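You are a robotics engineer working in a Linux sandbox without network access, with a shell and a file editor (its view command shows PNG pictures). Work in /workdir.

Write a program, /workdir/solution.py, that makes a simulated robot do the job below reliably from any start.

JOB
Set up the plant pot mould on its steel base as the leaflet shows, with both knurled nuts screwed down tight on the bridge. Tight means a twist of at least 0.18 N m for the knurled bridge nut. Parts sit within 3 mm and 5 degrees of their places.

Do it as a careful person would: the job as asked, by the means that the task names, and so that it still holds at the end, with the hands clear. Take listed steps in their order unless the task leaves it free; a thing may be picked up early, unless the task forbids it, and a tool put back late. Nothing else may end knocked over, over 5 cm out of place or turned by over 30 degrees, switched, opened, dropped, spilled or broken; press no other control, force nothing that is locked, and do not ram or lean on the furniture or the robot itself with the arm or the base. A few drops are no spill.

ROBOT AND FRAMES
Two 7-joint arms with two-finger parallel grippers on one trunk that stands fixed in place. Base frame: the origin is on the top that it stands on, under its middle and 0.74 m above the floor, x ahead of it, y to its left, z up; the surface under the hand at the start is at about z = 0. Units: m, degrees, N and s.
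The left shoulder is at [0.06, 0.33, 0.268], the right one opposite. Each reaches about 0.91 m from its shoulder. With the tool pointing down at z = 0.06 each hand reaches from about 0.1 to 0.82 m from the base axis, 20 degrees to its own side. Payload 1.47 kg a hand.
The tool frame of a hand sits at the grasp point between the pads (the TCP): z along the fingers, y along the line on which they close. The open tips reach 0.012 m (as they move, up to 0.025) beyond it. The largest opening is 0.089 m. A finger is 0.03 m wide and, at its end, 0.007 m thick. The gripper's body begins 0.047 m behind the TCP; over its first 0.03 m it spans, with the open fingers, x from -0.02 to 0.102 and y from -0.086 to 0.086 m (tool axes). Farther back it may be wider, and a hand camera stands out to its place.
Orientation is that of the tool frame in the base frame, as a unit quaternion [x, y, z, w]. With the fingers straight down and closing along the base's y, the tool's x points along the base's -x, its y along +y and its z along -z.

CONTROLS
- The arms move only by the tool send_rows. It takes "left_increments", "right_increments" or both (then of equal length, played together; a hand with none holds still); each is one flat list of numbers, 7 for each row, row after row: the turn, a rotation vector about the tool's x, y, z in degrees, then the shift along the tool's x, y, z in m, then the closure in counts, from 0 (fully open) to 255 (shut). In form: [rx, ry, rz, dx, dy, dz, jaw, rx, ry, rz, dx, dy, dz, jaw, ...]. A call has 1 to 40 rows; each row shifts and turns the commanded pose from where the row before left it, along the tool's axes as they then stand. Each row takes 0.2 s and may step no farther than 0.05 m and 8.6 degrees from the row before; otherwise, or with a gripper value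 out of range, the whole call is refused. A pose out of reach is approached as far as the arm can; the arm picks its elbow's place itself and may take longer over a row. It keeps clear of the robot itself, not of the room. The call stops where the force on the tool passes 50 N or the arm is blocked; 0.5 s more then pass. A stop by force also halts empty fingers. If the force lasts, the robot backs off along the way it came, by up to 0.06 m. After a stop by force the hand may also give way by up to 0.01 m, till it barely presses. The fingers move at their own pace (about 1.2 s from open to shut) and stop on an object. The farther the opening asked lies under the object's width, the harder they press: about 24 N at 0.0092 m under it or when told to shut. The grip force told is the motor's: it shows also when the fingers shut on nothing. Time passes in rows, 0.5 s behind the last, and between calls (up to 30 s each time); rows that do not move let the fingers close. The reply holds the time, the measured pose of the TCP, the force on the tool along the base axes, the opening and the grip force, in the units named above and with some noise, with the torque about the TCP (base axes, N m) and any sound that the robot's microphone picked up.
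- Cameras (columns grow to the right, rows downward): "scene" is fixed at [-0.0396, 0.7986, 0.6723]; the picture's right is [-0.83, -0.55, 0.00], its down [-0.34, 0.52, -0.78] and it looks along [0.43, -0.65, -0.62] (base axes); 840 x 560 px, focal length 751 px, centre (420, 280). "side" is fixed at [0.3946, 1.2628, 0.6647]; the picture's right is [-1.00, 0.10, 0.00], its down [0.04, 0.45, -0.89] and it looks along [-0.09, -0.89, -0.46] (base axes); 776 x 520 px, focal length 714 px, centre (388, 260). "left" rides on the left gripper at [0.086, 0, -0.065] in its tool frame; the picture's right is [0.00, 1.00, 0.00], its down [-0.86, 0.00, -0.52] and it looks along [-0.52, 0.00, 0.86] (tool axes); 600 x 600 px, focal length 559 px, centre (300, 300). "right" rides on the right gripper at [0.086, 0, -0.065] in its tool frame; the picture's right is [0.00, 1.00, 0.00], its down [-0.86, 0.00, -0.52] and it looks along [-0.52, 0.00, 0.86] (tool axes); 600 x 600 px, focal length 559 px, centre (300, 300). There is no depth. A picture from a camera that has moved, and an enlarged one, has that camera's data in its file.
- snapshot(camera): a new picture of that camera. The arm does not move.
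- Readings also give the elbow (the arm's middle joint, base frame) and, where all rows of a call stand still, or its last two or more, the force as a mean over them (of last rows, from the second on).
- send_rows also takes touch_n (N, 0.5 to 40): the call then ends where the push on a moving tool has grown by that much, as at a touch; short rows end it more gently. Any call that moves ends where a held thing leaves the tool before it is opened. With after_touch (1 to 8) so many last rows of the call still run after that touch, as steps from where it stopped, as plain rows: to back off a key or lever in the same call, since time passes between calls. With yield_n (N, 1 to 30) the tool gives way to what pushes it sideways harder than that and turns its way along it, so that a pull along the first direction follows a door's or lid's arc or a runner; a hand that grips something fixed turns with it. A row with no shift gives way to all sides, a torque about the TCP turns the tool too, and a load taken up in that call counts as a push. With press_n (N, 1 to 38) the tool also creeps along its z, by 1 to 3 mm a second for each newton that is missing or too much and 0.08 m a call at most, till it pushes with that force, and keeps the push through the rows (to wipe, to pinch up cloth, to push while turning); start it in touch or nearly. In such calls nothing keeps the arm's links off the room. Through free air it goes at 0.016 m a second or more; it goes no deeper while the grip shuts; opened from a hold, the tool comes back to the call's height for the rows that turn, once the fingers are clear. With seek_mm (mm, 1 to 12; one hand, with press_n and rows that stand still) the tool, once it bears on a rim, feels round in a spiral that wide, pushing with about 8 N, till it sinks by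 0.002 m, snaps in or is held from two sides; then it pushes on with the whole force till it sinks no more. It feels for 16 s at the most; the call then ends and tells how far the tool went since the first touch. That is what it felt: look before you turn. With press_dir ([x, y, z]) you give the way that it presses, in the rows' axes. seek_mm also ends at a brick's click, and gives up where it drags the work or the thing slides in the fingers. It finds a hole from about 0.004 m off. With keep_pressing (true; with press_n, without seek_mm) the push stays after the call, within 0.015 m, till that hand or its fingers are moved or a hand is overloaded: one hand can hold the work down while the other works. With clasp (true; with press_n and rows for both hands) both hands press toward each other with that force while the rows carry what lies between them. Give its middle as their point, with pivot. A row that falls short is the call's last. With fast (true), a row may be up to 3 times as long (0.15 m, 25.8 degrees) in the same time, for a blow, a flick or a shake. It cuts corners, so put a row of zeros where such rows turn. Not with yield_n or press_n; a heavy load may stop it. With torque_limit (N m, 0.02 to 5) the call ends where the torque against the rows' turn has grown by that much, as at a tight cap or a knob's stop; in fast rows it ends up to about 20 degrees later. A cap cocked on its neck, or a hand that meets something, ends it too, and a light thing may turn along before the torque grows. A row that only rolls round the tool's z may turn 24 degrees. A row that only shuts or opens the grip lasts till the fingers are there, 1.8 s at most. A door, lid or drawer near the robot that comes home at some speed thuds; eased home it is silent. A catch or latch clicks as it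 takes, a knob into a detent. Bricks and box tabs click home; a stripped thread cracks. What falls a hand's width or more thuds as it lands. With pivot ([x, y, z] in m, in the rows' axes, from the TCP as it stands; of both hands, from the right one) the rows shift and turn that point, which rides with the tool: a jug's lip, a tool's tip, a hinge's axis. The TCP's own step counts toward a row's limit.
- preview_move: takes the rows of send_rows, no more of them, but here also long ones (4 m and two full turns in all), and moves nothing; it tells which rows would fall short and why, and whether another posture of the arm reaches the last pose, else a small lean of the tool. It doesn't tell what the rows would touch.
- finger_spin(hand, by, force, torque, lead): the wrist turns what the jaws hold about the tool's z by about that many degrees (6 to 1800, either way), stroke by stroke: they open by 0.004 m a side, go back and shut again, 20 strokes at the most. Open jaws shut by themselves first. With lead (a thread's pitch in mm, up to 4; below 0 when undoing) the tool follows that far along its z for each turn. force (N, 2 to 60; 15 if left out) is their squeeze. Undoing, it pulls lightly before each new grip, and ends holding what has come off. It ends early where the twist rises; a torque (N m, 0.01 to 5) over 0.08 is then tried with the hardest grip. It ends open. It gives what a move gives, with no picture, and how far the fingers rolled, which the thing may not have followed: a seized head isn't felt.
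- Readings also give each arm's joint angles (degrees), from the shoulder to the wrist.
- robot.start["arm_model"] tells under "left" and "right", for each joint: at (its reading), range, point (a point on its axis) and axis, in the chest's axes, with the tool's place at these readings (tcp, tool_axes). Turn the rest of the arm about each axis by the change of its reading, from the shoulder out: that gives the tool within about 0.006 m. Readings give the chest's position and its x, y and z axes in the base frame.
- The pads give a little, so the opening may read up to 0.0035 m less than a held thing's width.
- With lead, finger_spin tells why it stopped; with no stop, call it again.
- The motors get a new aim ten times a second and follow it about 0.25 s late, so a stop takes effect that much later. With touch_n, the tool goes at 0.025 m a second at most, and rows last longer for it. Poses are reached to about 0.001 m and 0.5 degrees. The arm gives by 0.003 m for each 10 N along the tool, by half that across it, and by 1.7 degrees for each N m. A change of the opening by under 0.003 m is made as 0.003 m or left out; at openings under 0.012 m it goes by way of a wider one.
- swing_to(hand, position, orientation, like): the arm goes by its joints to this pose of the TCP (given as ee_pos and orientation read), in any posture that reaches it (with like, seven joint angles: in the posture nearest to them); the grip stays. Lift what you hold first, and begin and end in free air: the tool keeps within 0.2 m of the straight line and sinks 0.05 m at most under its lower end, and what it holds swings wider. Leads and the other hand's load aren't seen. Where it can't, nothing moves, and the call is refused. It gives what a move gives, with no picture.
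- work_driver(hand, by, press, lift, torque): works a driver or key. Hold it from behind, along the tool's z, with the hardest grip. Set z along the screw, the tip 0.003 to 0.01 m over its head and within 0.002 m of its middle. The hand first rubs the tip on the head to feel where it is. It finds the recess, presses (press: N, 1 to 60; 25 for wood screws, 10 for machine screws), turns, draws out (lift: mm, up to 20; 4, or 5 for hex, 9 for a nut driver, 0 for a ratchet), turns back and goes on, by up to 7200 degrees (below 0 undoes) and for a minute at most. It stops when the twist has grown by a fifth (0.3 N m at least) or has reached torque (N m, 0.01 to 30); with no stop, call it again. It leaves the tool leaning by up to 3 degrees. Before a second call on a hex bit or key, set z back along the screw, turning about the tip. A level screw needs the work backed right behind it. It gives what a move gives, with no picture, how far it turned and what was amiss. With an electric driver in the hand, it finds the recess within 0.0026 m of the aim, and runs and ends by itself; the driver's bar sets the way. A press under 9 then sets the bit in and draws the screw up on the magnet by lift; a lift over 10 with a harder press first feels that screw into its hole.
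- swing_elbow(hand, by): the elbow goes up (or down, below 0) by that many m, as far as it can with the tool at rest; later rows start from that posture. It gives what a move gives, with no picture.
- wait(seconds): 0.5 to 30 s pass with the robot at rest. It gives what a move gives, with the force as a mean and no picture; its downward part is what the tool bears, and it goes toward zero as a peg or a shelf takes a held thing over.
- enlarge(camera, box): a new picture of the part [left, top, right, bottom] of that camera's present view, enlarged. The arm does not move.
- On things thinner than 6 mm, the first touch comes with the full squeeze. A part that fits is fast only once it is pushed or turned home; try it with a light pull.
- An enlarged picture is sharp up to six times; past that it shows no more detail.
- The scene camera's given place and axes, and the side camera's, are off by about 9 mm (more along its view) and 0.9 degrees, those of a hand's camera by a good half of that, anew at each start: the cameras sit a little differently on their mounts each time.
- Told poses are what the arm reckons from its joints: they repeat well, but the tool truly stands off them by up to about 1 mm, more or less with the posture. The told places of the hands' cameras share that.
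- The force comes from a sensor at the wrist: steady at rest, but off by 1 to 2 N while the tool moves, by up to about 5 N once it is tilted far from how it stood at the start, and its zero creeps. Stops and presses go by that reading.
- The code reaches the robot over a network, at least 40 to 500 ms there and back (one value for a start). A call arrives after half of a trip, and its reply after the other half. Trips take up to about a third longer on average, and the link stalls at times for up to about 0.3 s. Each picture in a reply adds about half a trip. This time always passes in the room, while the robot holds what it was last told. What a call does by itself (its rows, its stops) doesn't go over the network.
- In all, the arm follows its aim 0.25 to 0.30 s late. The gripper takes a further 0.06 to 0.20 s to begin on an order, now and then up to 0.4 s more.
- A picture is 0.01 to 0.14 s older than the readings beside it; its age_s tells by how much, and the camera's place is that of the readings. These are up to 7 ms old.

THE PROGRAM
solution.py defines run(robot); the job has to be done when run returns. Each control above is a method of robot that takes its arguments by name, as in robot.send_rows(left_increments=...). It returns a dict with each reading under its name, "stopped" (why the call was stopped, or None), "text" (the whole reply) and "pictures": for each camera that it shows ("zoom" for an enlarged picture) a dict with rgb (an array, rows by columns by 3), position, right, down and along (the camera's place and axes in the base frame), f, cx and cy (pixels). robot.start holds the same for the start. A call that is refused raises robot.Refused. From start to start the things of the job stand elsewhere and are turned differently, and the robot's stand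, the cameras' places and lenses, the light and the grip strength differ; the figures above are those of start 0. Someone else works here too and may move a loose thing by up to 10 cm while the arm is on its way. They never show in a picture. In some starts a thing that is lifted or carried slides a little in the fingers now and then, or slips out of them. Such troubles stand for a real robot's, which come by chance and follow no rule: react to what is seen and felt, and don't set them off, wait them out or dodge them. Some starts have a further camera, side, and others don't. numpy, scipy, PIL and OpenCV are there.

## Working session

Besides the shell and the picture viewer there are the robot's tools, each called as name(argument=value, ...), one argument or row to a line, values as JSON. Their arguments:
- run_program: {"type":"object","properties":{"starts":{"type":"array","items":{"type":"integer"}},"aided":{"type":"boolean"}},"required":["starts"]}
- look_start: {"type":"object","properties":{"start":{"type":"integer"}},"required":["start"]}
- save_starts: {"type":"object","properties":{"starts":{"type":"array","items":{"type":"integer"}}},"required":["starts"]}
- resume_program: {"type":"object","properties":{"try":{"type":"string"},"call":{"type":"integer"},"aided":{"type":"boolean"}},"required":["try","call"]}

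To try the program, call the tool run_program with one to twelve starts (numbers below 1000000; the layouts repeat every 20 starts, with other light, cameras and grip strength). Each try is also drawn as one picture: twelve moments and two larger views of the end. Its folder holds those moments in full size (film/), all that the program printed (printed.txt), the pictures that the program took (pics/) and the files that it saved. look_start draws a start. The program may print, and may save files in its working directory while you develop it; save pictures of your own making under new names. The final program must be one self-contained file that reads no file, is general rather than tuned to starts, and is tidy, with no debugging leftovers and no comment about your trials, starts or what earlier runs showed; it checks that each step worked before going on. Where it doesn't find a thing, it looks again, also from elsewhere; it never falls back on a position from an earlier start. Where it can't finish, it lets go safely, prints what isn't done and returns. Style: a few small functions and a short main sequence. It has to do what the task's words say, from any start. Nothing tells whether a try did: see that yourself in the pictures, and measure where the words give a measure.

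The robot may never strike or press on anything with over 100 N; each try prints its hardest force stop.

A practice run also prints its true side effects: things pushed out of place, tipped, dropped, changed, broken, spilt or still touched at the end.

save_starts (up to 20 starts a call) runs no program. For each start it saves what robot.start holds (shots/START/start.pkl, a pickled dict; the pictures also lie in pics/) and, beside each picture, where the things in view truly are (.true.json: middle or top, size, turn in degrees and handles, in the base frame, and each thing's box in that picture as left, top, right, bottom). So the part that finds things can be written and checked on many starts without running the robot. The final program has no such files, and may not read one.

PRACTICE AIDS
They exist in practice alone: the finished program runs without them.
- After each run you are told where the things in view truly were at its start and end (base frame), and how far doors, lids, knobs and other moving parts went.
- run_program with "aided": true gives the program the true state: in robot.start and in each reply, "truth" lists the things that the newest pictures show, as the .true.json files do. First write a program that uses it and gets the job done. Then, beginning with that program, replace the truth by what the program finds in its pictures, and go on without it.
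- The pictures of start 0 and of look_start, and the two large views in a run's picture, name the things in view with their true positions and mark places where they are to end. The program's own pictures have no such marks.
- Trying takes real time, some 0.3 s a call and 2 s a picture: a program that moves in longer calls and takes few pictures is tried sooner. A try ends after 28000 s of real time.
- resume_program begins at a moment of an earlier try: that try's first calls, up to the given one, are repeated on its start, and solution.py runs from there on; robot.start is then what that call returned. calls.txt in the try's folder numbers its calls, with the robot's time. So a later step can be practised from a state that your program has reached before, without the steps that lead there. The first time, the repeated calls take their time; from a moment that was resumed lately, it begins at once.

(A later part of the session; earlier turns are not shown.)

run_program(
  starts=[0,1,2,3,4,5,6,7,8,9,10,11],
  aided=true,
)

```text
start 0: the program ran to its end; ended at 15 s after 9 calls; force stops 0; side effects: none; picture: runs/007_start0/film.png
truly, at the start (base frame, m): steel mould base middle [0.275, 0.098, 0.063], turned 58.0 degrees; silicone mould half middle [0.279, 0.306, 0.037], turned -70.0 degrees; silicone mould half middle [0.279, -0.074, 0.037], turned 75.0 degrees; clamping collar middle [0.428, 0.457, 0.017], turned -61.0 degrees; pot core middle [0.311, -0.212, 0.05], turned 171.0 degrees; core bridge middle [0.429, 0.116, 0.025], turned -90.0 degrees; knurled bridge nut middle [0.435, -0.072, 0.016], turned -55.0 degrees; knurled bridge nut middle [0.406, -0.202, 0.016], turned -175.0 degrees; pot mould work board middle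 [0.339, 0.116, 0.01], turned -90.0 degrees; pot mould leaflet middle [0.624, 0.116, 0.133], turned -90.0 degrees
truly, at the end (base frame, m): steel mould base middle [0.275, 0.098, 0.063], turned 58.0 degrees; silicone mould half middle [0.279, 0.306, 0.037], turned -70.0 degrees; silicone mould half middle [0.279, -0.074, 0.037], turned 75.0 degrees; clamping collar middle [0.428, 0.457, 0.017], turned -61.0 degrees; pot core middle [0.311, -0.212, 0.05], turned 171.0 degrees; core bridge middle [0.429, 0.116, 0.025], turned -90.0 degrees; knurled bridge nut middle [0.435, -0.072, 0.016], turned -55.0 degrees; knurled bridge nut middle [0.406, -0.202, 0.016], turned -175.0 degrees; pot mould leaflet middle [0.624, 0.116, 0.133], turned -90.0 degrees; pot mould work board middle [0.339, 0.116, 0.01], turned -90.0 degrees
left [0.47 0.4  0.33] [ -7.4 -12.6  -2.1 113.5  -0.4  78.8  -9.2] [-10. -12.   0. 113.  -0.  79. -10.]
right [ 0.47 -0.14  0.33] [ 30.   -5.4  -4.8 106.1  -0.6  79.2  25.4] [ 25.  -5.   0. 106.  -0.  79.  25.]
right [0.47 0.07 0.33] [43.4 20.   1.1 74.3 -0.6 85.8 44.4] [44. 20.  0. 74. -0. 86. 44.]
right [ 0.38 -0.33  0.33] [ 2.000e-01 -3.100e+01  0.000e+00  1.288e+02 -1.000e-01  8.220e+01
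  2.000e-01] [  0. -31.   0. 129.  -0.  82.   0.]
left [0.47 0.2  0.33] [ 16.2  -9.7   1.4 110.7   0.   78.9  17.6] [ 18. -10.   0. 111.  -0.  79.  18.]

start 1: the program ran to its end; ended at 13 s after 9 calls; force stops 0; side effects: none; picture: runs/007_start1/film.png
truly, at the start (base frame, m): steel mould base middle [0.222, 0.116, 0.063], turned -123.0 degrees; silicone mould half middle [0.279, 0.306, 0.037], turned -70.0 degrees; silicone mould half middle [0.279, -0.074, 0.037], turned 75.0 degrees; clamping collar middle [0.421, 0.42, 0.017], turned -139.0 degrees; pot core middle [0.405, -0.199, 0.05], turned -169.0 degrees; core bridge middle [0.429, 0.116, 0.025], turned -90.0 degrees; knurled bridge nut middle [0.473, 0.222, 0.016], turned -13.0 degrees; knurled bridge nut middle [0.312, -0.142, 0.016], turned -43.0 degrees; pot mould leaflet middle [0.636, 0.185, 0.133], turned -90.0 degrees; pot mould work board middle [0.339, 0.116, 0.01], turned -90.0 degrees
truly, at the end (base frame, m): steel mould base middle [0.222, 0.116, 0.063], turned -123.0 degrees; silicone mould half middle [0.279, 0.306, 0.037], turned -70.0 degrees; silicone mould half middle [0.279, -0.074, 0.037], turned 75.0 degrees; clamping collar middle [0.421, 0.42, 0.017], turned -139.0 degrees; pot core middle [0.405, -0.199, 0.05], turned -169.0 degrees; core bridge middle [0.429, 0.116, 0.025], turned -90.0 degrees; knurled bridge nut middle [0.473, 0.222, 0.016], turned -13.0 degrees; knurled bridge nut middle [0.312, -0.142, 0.016], turned -43.0 degrees; pot mould leaflet middle [0.636, 0.185, 0.133], turned -90.0 degrees; pot mould work board middle [0.339, 0.116, 0.01], turned -90.0 degrees
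left [0.47 0.4  0.33] [ -9.  -12.3  -0.5 113.2  -0.3  79.1  -9.3] [-10. -12.   0. 113.   0.  79. -10.]
right [ 0.47 -0.14  0.33] [ 2.53e+01 -5.30e+00 -3.00e-01  1.06e+02 -1.00e-01  7.94e+01  2.52e+01] [ 25.  -5.   0. 106.  -0.  79.  25.]
right [0.47 0.07 0.33] [43.4 20.2  1.4 74.  -0.6 86.  44.8] [44. 20.  0. 74. -0. 86. 44.]
right [ 0.38 -0.33  0.33] [ 1.000e-01 -3.110e+01 -1.000e-01  1.288e+02 -1.000e-01  8.210e+01
  1.000e-01] [  0. -31.   0. 129.  -0.  82.   0.]
left [0.47 0.2  0.33] [ 17.4  -9.5   0.4 110.4  -0.3  79.1  17.9] [ 18. -10.   0. 111.   0.  79.  18.]

start 2: the program ran to its end; ended at 15 s after 9 calls; force stops 0; side effects: none; picture: runs/007_start2/film.png
truly, at the start (base frame, m): steel mould base middle [0.205, 0.112, 0.061], turned 3.0 degrees; silicone mould half middle [0.279, 0.356, 0.037], turned -70.0 degrees; silicone mould half middle [0.279, -0.024, 0.037], turned 75.0 degrees; clamping collar middle [0.453, 0.455, 0.017], turned -102.0 degrees; pot core middle [0.42, -0.063, 0.05], turned -8.0 degrees; core bridge middle [0.429, 0.166, 0.025], turned -90.0 degrees; knurled bridge nut middle [0.477, 0.019, 0.016], turned 100.0 degrees; knurled bridge nut middle [0.492, -0.142, 0.016], turned 144.0 degrees; pot mould leaflet middle [0.629, 0.18, 0.133], turned -91.0 degrees; pot mould work board middle [0.339, 0.166, 0.01], turned -90.0 degrees
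truly, at the end (base frame, m): steel mould base middle [0.205, 0.112, 0.061], turned 3.0 degrees; silicone mould half middle [0.279, 0.356, 0.037], turned -70.0 degrees; silicone mould half middle [0.279, -0.024, 0.037], turned 75.0 degrees; clamping collar middle [0.453, 0.455, 0.017], turned -102.0 degrees; pot core middle [0.42, -0.063, 0.05], turned -8.0 degrees; core bridge middle [0.429, 0.166, 0.025], turned -90.0 degrees; knurled bridge nut middle [0.477, 0.019, 0.016], turned 100.0 degrees; knurled bridge nut middle [0.492, -0.142, 0.016], turned 144.0 degrees; pot mould leaflet middle [0.629, 0.18, 0.133], turned -91.0 degrees; pot mould work board middle [0.339, 0.166, 0.01], turned -90.0 degrees
left [0.47 0.4  0.33] [ -8.5 -12.4  -1.  113.4  -0.3  78.9  -9.2] [-10. -12.   0. 113.   0.  79. -10.]
right [ 0.47 -0.14  0.33] [ 26.   -5.3  -1.1 106.1  -0.3  79.3  25.2] [ 25.  -5.   0. 106.   0.  79.  25.]
right [0.47 0.07 0.33] [43.4 19.9  1.3 74.5 -0.6 85.8 44.7] [44. 20.  0. 74.  0. 86. 44.]
right [ 0.38 -0.33  0.33] [-3.000e-01 -3.100e+01  1.000e-01  1.289e+02 -1.000e-01  8.210e+01
 -1.000e-01] [  0. -31.   0. 129.   0.  82.   0.]
left [0.47 0.2  0.33] [ 1.720e+01 -9.700e+00  3.000e-01  1.107e+02 -1.000e-01  7.890e+01
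  1.760e+01] [ 18. -10.   0. 111.   0.  79.  18.]

start 3: the program ran to its end; ended at 15 s after 9 calls; force stops 0; side effects: none; picture: runs/007_start3/film.png
truly, at the start (base frame, m): steel mould base middle [0.255, 0.102, 0.063], turned 25.0 degrees; silicone mould half middle [0.279, 0.306, 0.037], turned -70.0 degrees; silicone mould half middle [0.279, -0.074, 0.037], turned 75.0 degrees; clamping collar middle [0.409, 0.427, 0.017], turned -153.0 degrees; pot core middle [0.39, -0.226, 0.05], turned 16.0 degrees; core bridge middle [0.429, 0.116, 0.025], turned -90.0 degrees; knurled bridge nut middle [0.457, -0.08, 0.016], turned 149.0 degrees; knurled bridge nut middle [0.319, -0.146, 0.016], turned 58.0 degrees; pot mould work board middle [0.339, 0.116, 0.01], turned -90.0 degrees; pot mould leaflet middle [0.624, 0.116, 0.133], turned -90.0 degrees
truly, at the end (base frame, m): steel mould base middle [0.255, 0.102, 0.063], turned 25.0 degrees; silicone mould half middle [0.279, 0.306, 0.037], turned -70.0 degrees; silicone mould half middle [0.279, -0.074, 0.037], turned 75.0 degrees; clamping collar middle [0.409, 0.427, 0.017], turned -153.0 degrees; pot core middle [0.39, -0.226, 0.05], turned 16.0 degrees; core bridge middle [0.429, 0.116, 0.025], turned -90.0 degrees; knurled bridge nut middle [0.457, -0.08, 0.016], turned 149.0 degrees; knurled bridge nut middle [0.319, -0.146, 0.016], turned 58.0 degrees; pot mould leaflet middle [0.624, 0.116, 0.133], turned -90.0 degrees; pot mould work board middle [0.339, 0.116, 0.01], turned -90.0 degrees
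left [0.47 0.4  0.33] [ -8.6 -12.2  -1.  113.2  -0.2  79.1  -9.4] [-10. -12.   0. 113.  -0.  79. -10.]
right [ 0.47 -0.14  0.33] [ 32.5  -5.4  -7.1 106.1  -0.9  79.3  25.6] [ 25.  -5.   0. 106.   0.  79.  25.]
right [0.47 0.07 0.33] [42.3 19.9  2.5 74.6 -1.  85.7 44.9] [44. 20.  0. 74.  0. 86. 44.]
right [ 0.38 -0.33  0.33] [ 2.000e-01 -3.070e+01  0.000e+00  1.286e+02 -1.000e-01  8.210e+01
  3.000e-01] [ -0. -31.   0. 129.   0.  82.  -0.]
left [0.47 0.2  0.33] [ 16.7  -9.6   1.  110.5   0.   79.2  17.6] [ 18. -10.   0. 110.  -0.  79.  18.]

start 4: the program ran to its end; ended at 16 s after 9 calls; force stops 0; side effects: none; picture: runs/007_start4/film.png
truly, at the start (base frame, m): steel mould base middle [0.189, 0.138, 0.063], turned -80.0 degrees; silicone mould half middle [0.279, 0.306, 0.037], turned -70.0 degrees; silicone mould half middle [0.279, -0.074, 0.037], turned 75.0 degrees; clamping collar middle [0.46, 0.41, 0.017], turned 161.0 degrees; pot core middle [0.431, -0.19, 0.05], turned 102.0 degrees; core bridge middle [0.429, 0.116, 0.025], turned -90.0 degrees; knurled bridge nut middle [0.472, -0.101, 0.016], turned 38.0 degrees; knurled bridge nut middle [0.314, -0.242, 0.016], turned -136.0 degrees; pot mould work board middle [0.339, 0.116, 0.01], turned -90.0 degrees; pot mould leaflet middle [0.624, 0.116, 0.133], turned -90.0 degrees
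truly, at the end (base frame, m): steel mould base middle [0.189, 0.138, 0.063], turned -80.0 degrees; silicone mould half middle [0.279, 0.306, 0.037], turned -70.0 degrees; silicone mould half middle [0.279, -0.074, 0.037], turned 75.0 degrees; clamping collar middle [0.46, 0.41, 0.017], turned 161.0 degrees; pot core middle [0.431, -0.19, 0.05], turned 102.0 degrees; core bridge middle [0.429, 0.116, 0.025], turned -90.0 degrees; knurled bridge nut middle [0.472, -0.101, 0.016], turned 38.0 degrees; knurled bridge nut middle [0.314, -0.242, 0.016], turned -136.0 degrees; pot mould leaflet middle [0.624, 0.116, 0.133], turned -90.0 degrees; pot mould work board middle [0.339, 0.116, 0.01], turned -90.0 degrees
left [0.47 0.4  0.33] [ -8.5 -12.2  -1.  113.1  -0.3  79.1  -9.3] [-10. -12.   0. 113.   0.  79. -10.]
right [ 0.47 -0.14  0.33] [ 2.620e+01 -5.400e+00 -1.300e+00  1.061e+02 -1.000e-01  7.930e+01
  2.480e+01] [ 25.  -5.   0. 106.   0.  79.  25.]
right [0.47 0.07 0.33] [43.3 20.   1.4 74.4 -0.5 85.7 44.5] [44. 20.  0. 74.  0. 86. 44.]
right [ 0.38 -0.33  0.33] [ 1.000e-01 -3.100e+01 -1.000e-01  1.288e+02 -1.000e-01  8.220e+01
 -1.000e-01] [  0. -31.   0. 129.  -0.  82.   0.]
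left [0.47 0.2  0.33] [ 1.620e+01 -9.700e+00  1.100e+00  1.105e+02  1.000e-01  7.920e+01
  1.730e+01] [ 18. -10.   0. 111.   0.  79.  18.]

start 5: the program ran to its end; ended at 15 s after 9 calls; force stops 0; side effects: none; picture: runs/007_start5/film.png
truly, at the start (base frame, m): steel mould base middle [0.217, 0.148, 0.063], turned 80.0 degrees; silicone mould half middle [0.279, 0.306, 0.037], turned -70.0 degrees; silicone mould half middle [0.279, -0.074, 0.037], turned 75.0 degrees; clamping collar middle [0.409, 0.421, 0.017], turned -80.0 degrees; pot core middle [0.343, -0.223, 0.05], turned 28.0 degrees; core bridge middle [0.429, 0.116, 0.025], turned -90.0 degrees; knurled bridge nut middle [0.345, -0.019, 0.016], turned 61.0 degrees; knurled bridge nut middle [0.46, -0.113, 0.016], turned 38.0 degrees; pot mould work board middle [0.339, 0.116, 0.01], turned -90.0 degrees; pot mould leaflet middle [0.626, 0.094, 0.133], turned -90.0 degrees
truly, at the end (base frame, m): steel mould base middle [0.217, 0.148, 0.063], turned 80.0 degrees; silicone mould half middle [0.279, 0.306, 0.037], turned -70.0 degrees; silicone mould half middle [0.279, -0.074, 0.037], turned 75.0 degrees; clamping collar middle [0.409, 0.421, 0.017], turned -80.0 degrees; pot core middle [0.343, -0.223, 0.05], turned 28.0 degrees; core bridge middle [0.429, 0.116, 0.025], turned -90.0 degrees; knurled bridge nut middle [0.345, -0.019, 0.016], turned 61.0 degrees; knurled bridge nut middle [0.46, -0.113, 0.016], turned 38.0 degrees; pot mould leaflet middle [0.626, 0.094, 0.133], turned -90.0 degrees; pot mould work board middle [0.339, 0.116, 0.01], turned -90.0 degrees
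left [0.47 0.4  0.33] [ -8.9 -12.2  -0.7 113.1  -0.2  79.2  -9.7] [-10. -12.   0. 113.   0.  79. -10.]
right [ 0.47 -0.14  0.33] [ 27.5  -5.3  -2.5 106.   -0.2  79.4  25.1] [ 25.  -5.   0. 106.  -0.  79.  25.]
right [0.47 0.07 0.33] [43.  19.9  1.5 74.5 -0.4 85.7 44.4] [44. 20.  0. 74. -0. 86. 44.]
right [ 0.38 -0.33  0.33] [ 2.000e-01 -3.090e+01 -1.000e-01  1.286e+02 -2.000e-01  8.220e+01
  1.000e-01] [ -0. -31.   0. 129.  -0.  82.  -0.]
left [0.47 0.2  0.33] [ 1.710e+01 -9.500e+00  3.000e-01  1.104e+02  1.000e-01  7.910e+01
  1.730e+01] [ 18. -10.   0. 111.   0.  79.  18.]

start 6: the program ran to its end; ended at 18 s after 9 calls; force stops 0; side effects: none; picture: runs/007_start6/film.png
truly, at the start (base frame, m): steel mould base middle [0.211, 0.139, 0.063], turned -137.0 degrees; silicone mould half middle [0.279, 0.306, 0.037], turned -70.0 degrees; silicone mould half middle [0.279, -0.074, 0.037], turned 75.0 degrees; clamping collar middle [0.37, 0.422, 0.017], turned -15.0 degrees; pot core middle [0.505, -0.149, 0.05], turned 15.0 degrees; core bridge middle [0.429, 0.116, 0.025], turned -90.0 degrees; knurled bridge nut middle [0.49, -0.039, 0.016], turned -164.0 degrees; knurled bridge nut middle [0.426, -0.185, 0.016], turned -91.0 degrees; pot mould work board middle [0.339, 0.116, 0.01], turned -90.0 degrees; pot mould leaflet middle [0.638, 0.154, 0.133], turned -90.0 degrees
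truly, at the end (base frame, m): steel mould base middle [0.211, 0.139, 0.063], turned -137.0 degrees; silicone mould half middle [0.279, 0.306, 0.037], turned -70.0 degrees; silicone mould half middle [0.279, -0.074, 0.037], turned 75.0 degrees; clamping collar middle [0.37, 0.422, 0.017], turned -15.0 degrees; pot core middle [0.505, -0.149, 0.05], turned 15.0 degrees; core bridge middle [0.429, 0.116, 0.025], turned -90.0 degrees; knurled bridge nut middle [0.49, -0.039, 0.016], turned -164.0 degrees; knurled bridge nut middle [0.426, -0.185, 0.016], turned -91.0 degrees; pot mould leaflet middle [0.638, 0.154, 0.133], turned -90.0 degrees; pot mould work board middle [0.339, 0.116, 0.01], turned -90.0 degrees
left [0.47 0.4  0.33] [-9.10e+00 -1.21e+01 -6.00e-01  1.13e+02 -1.00e-01  7.94e+01 -9.30e+00] [-10. -12.   0. 113.  -0.  79. -10.]
right [ 0.47 -0.14  0.33] [ 31.3  -5.2  -6.  105.9  -0.7  79.4  25.4] [ 25.  -5.   0. 106.   0.  79.  25.]
right [0.47 0.07 0.33] [41.6 20.2  3.5 74.1 -1.3 85.9 44.9] [44. 20.  0. 74.  0. 86. 44.]
right [ 0.38 -0.33  0.33] [ 4.000e-01 -3.090e+01 -1.000e-01  1.287e+02 -2.000e-01  8.220e+01
  2.000e-01] [ -0. -31.   0. 129.   0.  82.  -0.]
left [0.47 0.2  0.33] [ 16.2  -9.4   1.3 110.3   0.2  79.3  17.6] [ 18. -10.   0. 111.  -0.  79.  18.]

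start 7: the program ran to its end; ended at 15 s after 9 calls; force stops 0; side effects: none; picture: runs/007_start7/film.png
truly, at the start (base frame, m): steel mould base middle [0.269, 0.017, 0.063], turned -69.0 degrees; silicone mould half middle [0.279, 0.206, 0.037], turned -70.0 degrees; silicone mould half middle [0.279, -0.174, 0.037], turned 75.0 degrees; clamping collar middle [0.357, 0.351, 0.017], turned 131.0 degrees; pot core middle [0.359, -0.292, 0.05], turned 81.0 degrees; core bridge middle [0.429, 0.016, 0.025], turned -90.0 degrees; knurled bridge nut middle [0.492, -0.043, 0.016], turned -105.0 degrees; knurled bridge nut middle [0.436, -0.292, 0.016], turned -8.0 degrees; pot mould work board middle [0.339, 0.016, 0.01], turned -90.0 degrees; pot mould leaflet middle [0.625, 0.137, 0.133], turned -90.0 degrees
truly, at the end (base frame, m): steel mould base middle [0.269, 0.017, 0.063], turned -69.0 degrees; silicone mould half middle [0.279, 0.206, 0.037], turned -70.0 degrees; silicone mould half middle [0.279, -0.174, 0.037], turned 75.0 degrees; clamping collar middle [0.357, 0.351, 0.017], turned 131.0 degrees; pot core middle [0.359, -0.292, 0.05], turned 81.0 degrees; core bridge middle [0.429, 0.016, 0.025], turned -90.0 degrees; knurled bridge nut middle [0.492, -0.043, 0.016], turned -105.0 degrees; knurled bridge nut middle [0.436, -0.292, 0.016], turned -8.0 degrees; pot mould leaflet middle [0.625, 0.137, 0.133], turned -90.0 degrees; pot mould work board middle [0.339, 0.016, 0.01], turned -90.0 degrees
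left [0.47 0.4  0.33] [ -6.4 -12.3  -3.  113.2  -0.6  79.1  -9.3] [-10. -12.   0. 113.   0.  79. -10.]
right [ 0.47 -0.14  0.33] [ 22.9  -5.6   1.9 106.4   0.2  78.9  24.5] [ 25.  -5.   0. 106.   0.  79.  25.]
right [0.47 0.07 0.33] [43.1 19.6  1.5 74.9 -0.5 85.3 44.4] [44. 20.  0. 74.  0. 86. 44.]
right [ 0.38 -0.33  0.33] [ 1.000e-01 -3.090e+01  1.000e-01  1.287e+02 -1.000e-01  8.220e+01
  2.000e-01] [  0. -31.   0. 129.   0.  82.   0.]
left [0.47 0.2  0.33] [ 16.4  -9.6   0.9 110.4   0.2  79.1  17.1] [ 18. -10.   0. 110.   0.  79.  18.]

start 8: the program ran to its end; ended at 16 s after 9 calls; force stops 0; side effects: none; picture: runs/007_start8/film.png
truly, at the start (base frame, m): steel mould base middle [0.198, 0.185, 0.061], turned 5.0 degrees; silicone mould half middle [0.279, 0.306, 0.037], turned -70.0 degrees; silicone mould half middle [0.279, -0.074, 0.037], turned 75.0 degrees; clamping collar middle [0.412, 0.473, 0.017], turned -115.0 degrees; pot core middle [0.377, -0.116, 0.05], turned -19.0 degrees; core bridge middle [0.429, 0.116, 0.025], turned -90.0 degrees; knurled bridge nut middle [0.372, -0.037, 0.016], turned -7.0 degrees; knurled bridge nut middle [0.314, -0.205, 0.016], turned -164.0 degrees; pot mould work board middle [0.339, 0.116, 0.01], turned -90.0 degrees; pot mould leaflet middle [0.631, 0.111, 0.133], turned -88.0 degrees
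truly, at the end (base frame, m): steel mould base middle [0.198, 0.185, 0.061], turned 5.0 degrees; silicone mould half middle [0.279, 0.306, 0.037], turned -70.0 degrees; silicone mould half middle [0.279, -0.074, 0.037], turned 75.0 degrees; clamping collar middle [0.412, 0.473, 0.017], turned -115.0 degrees; pot core middle [0.377, -0.116, 0.05], turned -19.0 degrees; core bridge middle [0.429, 0.116, 0.025], turned -90.0 degrees; knurled bridge nut middle [0.372, -0.037, 0.016], turned -7.0 degrees; knurled bridge nut middle [0.314, -0.205, 0.016], turned -164.0 degrees; pot mould leaflet middle [0.631, 0.111, 0.133], turned -88.0 degrees; pot mould work board middle [0.339, 0.116, 0.01], turned -90.0 degrees
left [0.47 0.4  0.33] [ -6.3 -12.2  -3.  113.1  -0.5  79.1  -9.4] [-10. -12.   0. 113.  -0.  79. -10.]
right [ 0.47 -0.14  0.33] [ 30.   -5.3  -4.9 106.   -0.5  79.4  25.2] [ 25.  -5.   0. 106.   0.  79.  25.]
right [0.47 0.07 0.33] [43.5 20.1  0.9 74.2 -0.3 85.9 44.4] [44. 20.  0. 74.  0. 86. 44.]
right [ 0.38 -0.33  0.33] [ 3.000e-01 -3.080e+01 -1.000e-01  1.286e+02 -1.000e-01  8.230e+01
  2.000e-01] [  0. -31.   0. 129.   0.  82.   0.]
left [0.47 0.2  0.33] [ 16.3  -9.5   1.3 110.5   0.2  79.1  17.2] [ 18. -10.   0. 111.  -0.  79.  18.]

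start 9: the program ran to its end; ended at 17 s after 9 calls; force stops 0; side effects: none; picture: runs/007_start9/film.png
truly, at the start (base frame, m): steel mould base middle [0.18, 0.165, 0.061], turned 4.0 degrees; silicone mould half middle [0.279, 0.306, 0.037], turned -70.0 degrees; silicone mould half middle [0.279, -0.074, 0.037], turned 75.0 degrees; clamping collar middle [0.428, 0.405, 0.017], turned -173.0 degrees; pot core middle [0.375, -0.246, 0.05], turned -125.0 degrees; core bridge middle [0.429, 0.116, 0.025], turned -90.0 degrees; knurled bridge nut middle [0.35, 0.04, 0.016], turned 69.0 degrees; knurled bridge nut middle [0.466, -0.185, 0.016], turned -135.0 degrees; pot mould work board middle [0.339, 0.116, 0.01], turned -90.0 degrees; pot mould leaflet middle [0.634, 0.126, 0.133], turned -89.0 degrees
truly, at the end (base frame, m): steel mould base middle [0.18, 0.165, 0.061], turned 4.0 degrees; silicone mould half middle [0.279, 0.306, 0.037], turned -70.0 degrees; silicone mould half middle [0.279, -0.074, 0.037], turned 75.0 degrees; clamping collar middle [0.428, 0.405, 0.017], turned -173.0 degrees; pot core middle [0.375, -0.246, 0.05], turned -125.0 degrees; core bridge middle [0.429, 0.116, 0.025], turned -90.0 degrees; knurled bridge nut middle [0.35, 0.04, 0.016], turned 69.0 degrees; knurled bridge nut middle [0.466, -0.185, 0.016], turned -135.0 degrees; pot mould leaflet middle [0.634, 0.126, 0.133], turned -89.0 degrees; pot mould work board middle [0.339, 0.116, 0.01], turned -90.0 degrees
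left [0.47 0.4  0.33] [ -9.3 -12.2  -0.4 113.1   0.   79.1  -9.7] [-10. -12.   0. 113.  -0.  79. -10.]
right [ 0.47 -0.14  0.33] [ 28.9  -5.4  -3.7 106.1  -0.5  79.2  25.1] [ 25.  -5.   0. 106.  -0.  79.  25.]
right [0.47 0.07 0.33] [43.7 19.8  0.8 74.6 -0.4 85.6 44.3] [44. 20.  0. 74. -0. 86. 44.]
right [ 0.38 -0.33  0.33] [ 3.000e-01 -3.100e+01  0.000e+00  1.288e+02 -1.000e-01  8.210e+01
  1.000e-01] [  0. -31.   0. 129.  -0.  82.   0.]
left [0.47 0.2  0.33] [ 17.4  -9.6   0.2 110.5   0.   79.1  17.5] [ 18. -10.   0. 111.  -0.  79.  18.]

start 10: the program ran to its end; ended at 14 s after 9 calls; force stops 0; side effects: none; picture: runs/007_start10/film.png
truly, at the start (base frame, m): steel mould base middle [0.247, 0.052, 0.063], turned 4.0 degrees; silicone mould half middle [0.279, 0.306, 0.037], turned -70.0 degrees; silicone mould half middle [0.279, -0.074, 0.037], turned 75.0 degrees; clamping collar middle [0.432, 0.453, 0.017], turned 127.0 degrees; pot core middle [0.399, -0.128, 0.05], turned 49.0 degrees; core bridge middle [0.429, 0.116, 0.025], turned -90.0 degrees; knurled bridge nut middle [0.415, -0.017, 0.016], turned 14.0 degrees; knurled bridge nut middle [0.504, -0.191, 0.016], turned 136.0 degrees; pot mould leaflet middle [0.624, 0.116, 0.133], turned -90.0 degrees; pot mould work board middle [0.339, 0.116, 0.01], turned -90.0 degrees
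truly, at the end (base frame, m): steel mould base middle [0.247, 0.052, 0.063], turned 4.0 degrees; silicone mould half middle [0.279, 0.306, 0.037], turned -70.0 degrees; silicone mould half middle [0.279, -0.074, 0.037], turned 75.0 degrees; clamping collar middle [0.432, 0.453, 0.017], turned 127.0 degrees; pot core middle [0.399, -0.128, 0.05], turned 49.0 degrees; core bridge middle [0.429, 0.116, 0.025], turned -90.0 degrees; knurled bridge nut middle [0.415, -0.017, 0.016], turned 14.0 degrees; knurled bridge nut middle [0.504, -0.191, 0.016], turned 136.0 degrees; pot mould leaflet middle [0.624, 0.116, 0.133], turned -90.0 degrees; pot mould work board middle [0.339, 0.116, 0.01], turned -90.0 degrees
left [0.47 0.4  0.33] [ -6.2 -12.4  -3.1 113.3  -0.7  79.   -9.1] [-10. -12.   0. 113.  -0.  79. -10.]
right [ 0.47 -0.14  0.33] [ 30.6  -5.3  -5.3 106.1  -0.8  79.3  25.5] [ 25.  -5.   0. 106.   0.  79.  25.]
right [0.47 0.07 0.33] [41.  19.9  4.3 74.5 -1.7 85.7 45.2] [44. 20.  0. 74.  0. 86. 44.]
right [ 0.38 -0.33  0.33] [ 1.000e-01 -3.100e+01  0.000e+00  1.287e+02  0.000e+00  8.220e+01
  1.000e-01] [ -0. -31.   0. 129.   0.  82.  -0.]
left [0.47 0.2  0.33] [ 17.3  -9.5   0.5 110.5  -0.2  79.   17.7] [ 18. -10.   0. 110.  -0.  79.  18.]

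start 11: the program ran to its end; ended at 17 s after 9 calls; force stops 0; side effects: none; picture: runs/007_start11/film.png
truly, at the start (base frame, m): steel mould base middle [0.218, 0.166, 0.063], turned 36.0 degrees; silicone mould half middle [0.28, 0.331, 0.037], turned -70.0 degrees; silicone mould half middle [0.282, -0.049, 0.037], turned 75.0 degrees; clamping collar middle [0.357, 0.446, 0.017], turned -90.0 degrees; pot core middle [0.33, -0.138, 0.05], turned -135.0 degrees; core bridge middle [0.431, 0.142, 0.025], turned -90.0 degrees; knurled bridge nut middle [0.448, -0.031, 0.016], turned -90.0 degrees; knurled bridge nut middle [0.507, -0.145, 0.016], turned 41.0 degrees; pot mould leaflet middle [0.627, 0.149, 0.133], turned -90.0 degrees; pot mould work board middle [0.341, 0.141, 0.01], turned -90.0 degrees
truly, at the end (base frame, m): steel mould base middle [0.218, 0.166, 0.063], turned 36.0 degrees; silicone mould half middle [0.28, 0.331, 0.037], turned -70.0 degrees; silicone mould half middle [0.282, -0.049, 0.037], turned 75.0 degrees; clamping collar middle [0.357, 0.446, 0.017], turned -90.0 degrees; pot core middle [0.33, -0.138, 0.05], turned -135.0 degrees; core bridge middle [0.431, 0.142, 0.025], turned -90.0 degrees; knurled bridge nut middle [0.448, -0.031, 0.016], turned -90.0 degrees; knurled bridge nut middle [0.507, -0.145, 0.016], turned 41.0 degrees; pot mould leaflet middle [0.627, 0.149, 0.133], turned -90.0 degrees; pot mould work board middle [0.341, 0.141, 0.01], turned -90.0 degrees
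left [0.47 0.4  0.33] [-9.500e+00 -1.230e+01 -1.000e-01  1.132e+02 -2.000e-01  7.900e+01
 -9.600e+00] [-10. -12.   0. 113.   0.  79. -10.]
right [ 0.47 -0.14  0.33] [ 26.1  -5.4  -1.2 106.2  -0.2  79.1  24.8] [ 25.  -5.   0. 106.   0.  79.  25.]
right [0.47 0.07 0.33] [43.5 19.8  1.  74.5 -0.4 85.6 44.2] [44. 20.  0. 74.  0. 86. 44.]
right [ 0.38 -0.33  0.33] [  0.3 -31.1  -0.2 128.8  -0.2  82.1  -0.2] [  0. -31.   0. 129.   0.  82.   0.]
left [0.47 0.2  0.33] [ 1.710e+01 -9.500e+00  4.000e-01  1.104e+02  1.000e-01  7.920e+01
  1.740e+01] [ 18. -10.   0. 111.   0.  79.  18.]
```

```bash
cd /workdir && ls && cat src/a_geometry.py
```

```text
dev
pics
runs
shots
solution.py
src
start0
"""Set up the plant pot mould: halves, collar, core and bridge onto the base, then both nuts tight.

Each part is found by fitting its known outline to the hand cameras' pictures. Poses are 4 x 4
matrices in metres; the outlines of the parts are written in millimetres.
"""
import itertools

import cv2
import numpy as np
from numpy.linalg import inv, norm
from scipy.spatial import ConvexHull
from scipy.spatial.transform import Rotation

MM = 0.001


class Trouble(Exception):
    """A step did not work out."""


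# ---------------------------------------------------------------- poses

def pose(place=(0, 0, 0), turn=(0, 0, 0)):
    T = np.eye(4)
    T[:3, :3] = Rotation.from_rotvec(turn, degrees=True).as_matrix()
    T[:3, 3] = place
    return T


def spin(degrees):
    return pose(turn=(0, 0, degrees))


def rise(height):
    return pose((0, 0, height))


def apply(T, points):
    return np.asarray(points) @ T[:3, :3].T + T[:3, 3]


def turn_of(T):
    return Rotation.from_matrix(T[:3, :3]).as_rotvec(degrees=True)


def tilt_of(T):
    return np.degrees(np.arccos(np.clip(T[2, 2], -1, 1)))


def at_height(T, z):
    return rise(z - T[2, 3]) @ T


def distance(A, B):
    return norm(A[:3, 3] - B[:3, 3])


DOWN = pose(turn=(0, 180, 0))


# ---------------------------------------------------------------- shapes

def rect(x0, x1, y0, y1, z):
    return [(x0, y0, z), (x1, y0, z), (x1, y1, z), (x0, y1, z)]


def circle(x, z, r, n=16):
    a = np.arange(n) * 2 * np.pi / n
    return np.c_[x + r * np.cos(a), r * np.sin(a), np.full(n, z)]


class Shape:
    """Convex solids, which hide and obstruct, and the edges that show in a picture."""

    def __init__(self):
        self.solids, self.cones = [], []
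        self.corners, self.points, self.tangents = np.zeros((3, 0, 3))

    def solid(self, *outlines):
        corners = np.vstack(outlines) * MM
        self.solids.append(np.unique(ConvexHull(corners).equations.round(6), axis=0))
        self.corners = np.r_[self.corners, corners]
        return self

    def box(self, x0, x1, y0, y1, z0, z1):
        return self.solid(rect(x0, x1, y0, y1, z0), rect(x0, x1, y0, y1, z1))

    def cone(self, x, z0, r0, z1, r1):
        self.cones.append(np.array([x, z0, r0, z1, r1]) * MM)
        return self.solid(circle(x, z0, r0), circle(x, z1, r1))

    def line(self, corners, closed=True, spacing=4):
        corners = np.array(corners, float)
        for a, b in list(zip(corners, np.roll(corners, -1, 0)))[:None if closed else -1]:
            n = max(2, round(norm(b - a) / spacing))
            self._add(a + np.outer((np.arange(n) + 1) / (n + 1), b - a), np.tile((b - a) / norm(b - a), (n, 1)))

    def ring(self, x, z, r, n=12):
        self._add(circle(x, z, r, n), np.roll(circle(0, 0, 1, n), -n // 4, 0))

    def _add(self, points, tangents):
        self.points, self.tangents = np.r_[self.points, points * MM], np.r_[self.tangents, tangents]

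    def edges(self, eye):
        """The edge points that can be seen from eye, with the round parts' flanks, and their directions."""
        points, tangents = [self.points], [self.tangents]
        for x, z0, r0, z1, r1 in self.cones:
            away = eye[:2] - (x, 0)
            spread = np.arccos(np.clip((r0 + (r1 - r0) * (eye[2] - z0) / (z1 - z0)) / norm(away), -1, 1))
            steps = np.linspace(0.15, 0.85, max(2, round((z1 - z0) / 0.003)))[:, None]
            for a in np.arctan2(away[1], away[0]) + np.array([spread, -spread]) if spread > 0.3 else ():
                low, high = (np.array([x + r * np.cos(a), r * np.sin(a), z]) for r, z in ((r0, z0), (r1, z1)))
                points.append(low + steps * (high - low))
                tangents.append(np.tile((high - low) / norm(high - low), (len(steps), 1)))
        points, tangents = np.vstack(points), np.vstack(tangents)
        seen = ~self.hides(points, eye, -0.3 * MM)
        return points[seen], tangents[seen]

    def hides(self, points, eye, margin):
        """Which of the points lie behind a solid."""
        hidden = np.zeros(len(points), bool)
        for planes in self.solids:
            rate = (eye - points) @ planes[:, :3].T + 1e-12
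            t = (margin - points @ planes[:, :3].T - planes[:, 3]) / rate
            hidden |= np.where(rate < 0, t, 0).max(1).clip(0) < np.where(rate > 0, t, 1).min(1).clip(None, 1)
        return hidden

    def gaps(self, points):
        """How far at least each point is from the solids; below zero inside."""
        return np.min([(points @ planes[:, :3].T + planes[:, 3]).max(1) for planes in self.solids], axis=0)

    def filling(self, spacing):
        """A grid of points inside the solids."""
        low, high = self.corners.min(0), self.corners.max(0)
        axes = [np.linspace(a + MM, b - MM, max(3, round((b - a) / spacing) + 1)) for a, b in zip(low, high)]
        grid = np.array(list(itertools.product(*axes)))
        return grid[self.gaps(grid) < 0]


def base_shape():
    s = Shape().box(-100, 100, -52, 52, 0, 8).cone(0, 8, 5, 19.5, 5).cone(0, 20, 3, 28.5, 3)
    s.line(rect(-100, 100, -52, 52, 13.4), spacing=6)
    s.line(rect(-100, 100, -52, 52, 0), spacing=10)
    s.line(rect(-34.6, 34.6, -38.6, 38.6, 13.7), spacing=6)
    s.line(rect(-32.6, 32.6, -36.6, 36.6, 11.7), spacing=8)
    for k in (1, -1):
        s.solid(rect(k * 34.6, k * 100, -52, 52, 13.6), rect(k * 32.6, k * 100, -52, 52, 11.6),
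                rect(k * 32.6, k * 100, -52, 52, 0))
        s.solid(rect(-100, 100, k * 38.6, k * 52, 13.6), rect(-100, 100, k * 36.6, k * 52, 11.6),
                rect(-100, 100, k * 36.6, k * 52, 0))
        s.cone(k * 75, 13.6, 7, 86.5, 7).cone(k * 75, 87, 4, 104.5, 4)
        s.ring(k * 75, 13.6, 7)
        s.ring(k * 75, 86.5, 7)
        s.ring(k * 75, 105.5, 3)
    return s


def half_shape():
    def outline(x, y, z):
        return [(x, 0, z), (x, y, z), (-x, y, z), (-x, 0, z)]
    s = Shape().box(-32, 32, 23, 36, 0, 32).solid(rect(-29, 29, 23, 33, 32), rect(-29, 29, 23, 33, 54),
                                                  rect(-27, 27, 23, 31, 56))
    s.line(outline(32, 36, 0), closed=False)
    s.line(outline(32, 36, 32), closed=False)
    s.line(outline(29, 33, 54), closed=False)
    s.line(outline(27, 31, 56) + [(-22.7, 0, 56), (-16, 16, 56), (0, 22.7, 56), (16, 16, 56), (22.7, 0, 56)])
    for k in (1, -1):
        s.box(k * 22.7, k * 32, 0, 36, 0, 32)
        s.solid(rect(k * 22.7, k * 29, 0, 33, 32), rect(k * 22.7, k * 29, 0, 33, 54), rect(k * 22.7, k * 27, 0, 31, 56))
        for y in (0, 1):
            s.line([(k * 32, 36 * y, 0), (k * 32, 36 * y, 32)], closed=False)
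            s.line([(k * 29, 33 * y, 32), (k * 29, 33 * y, 54)], closed=False)
    return s


def collar_shape():
    s = Shape()
    for z in (0.2, 15.8):
        s.line(rect(-37, 37, -41, 41, z))
        s.line(rect(-30.8, 30.8, -34.8, 34.8, z))
    for k in (1, -1):
        s.box(k * 30.8, k * 37, -41, 41, 0, 16).box(-37, 37, k * 34.8, k * 41, 0, 16)
        s.box(k * 37, k * 58, -10, 10, 0.7, 15)
        for z in (0.7, 15):
            s.line([(k * 37, 10, z), (k * 58, 10, z), (k * 58, -10, z), (k * 37, -10, z)], closed=False)
    return s


def core_shape():
    s = Shape().cone(0, 0, 14, 45, 18).cone(0, 45, 8, 65, 8).cone(0, 66, 4, 80.7, 4)
    for z, r, n in ((0, 14, 24), (45, 18, 32), (45, 8, 12), (65, 8, 16), (80.7, 4, 8), (82, 2.7, 8)):
        s.ring(0, z, r, n)
    return s


def bridge_shape():
    s = Shape().box(-92, 92, -12, 12, 0, 11.3)
    for z in (0.5, 11.3):
        s.line(rect(-92, 92, -12, 12, z), spacing=5)
    for x in (-75, 0, 75):
        s.ring(x, 12, 6.6)
    return s


def nut_shape():
    s = Shape().cone(0, 0.7, 13.8, 13.3, 13.8)
    for z, r, n in ((0.7, 13.8, 32), (13.3, 13.7, 32), (14, 4.6, 16)):
        s.ring(0, z, r, n)
    return s


def board_shape():
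    s = Shape().box(-170, 170, -400, 400, -9, 0)
    s.line(rect(-170, 170, -400, 400, 0), spacing=10)
    return s


def tip_reach(gap):
    """How far the fingertips stand beyond the TCP at this opening."""
    return np.sqrt(0.055 ** 2 - (gap / 2 - 0.0095) ** 2) - 0.0305


def hand_shape(gap):
    g, tip = gap / MM / 2, tip_reach(gap) / MM
    s = Shape().box(-24, 24, -54, 54, -80, -47).box(-56, 32, -54, 54, -200, -80).box(30, 110, -13, 13, -110, -62)
    for k in (1, -1):
        s.box(-15, 15, k * g, k * (g + 7), tip - 41, tip).box(-8, 8, k * g, k * (g + 14), tip - 41, tip - 8)
        s.box(-14, 14, k * g, k * (g + 17), tip - 60, tip - 35)
        s.solid(rect(-7, 7, k * g, k * (g + 17), tip - 38), rect(-7, 7, k * g, k * (g + 52), tip - 66),
                rect(-7, 7, k * g, k * (g + 45), tip - 90))
    return s
```

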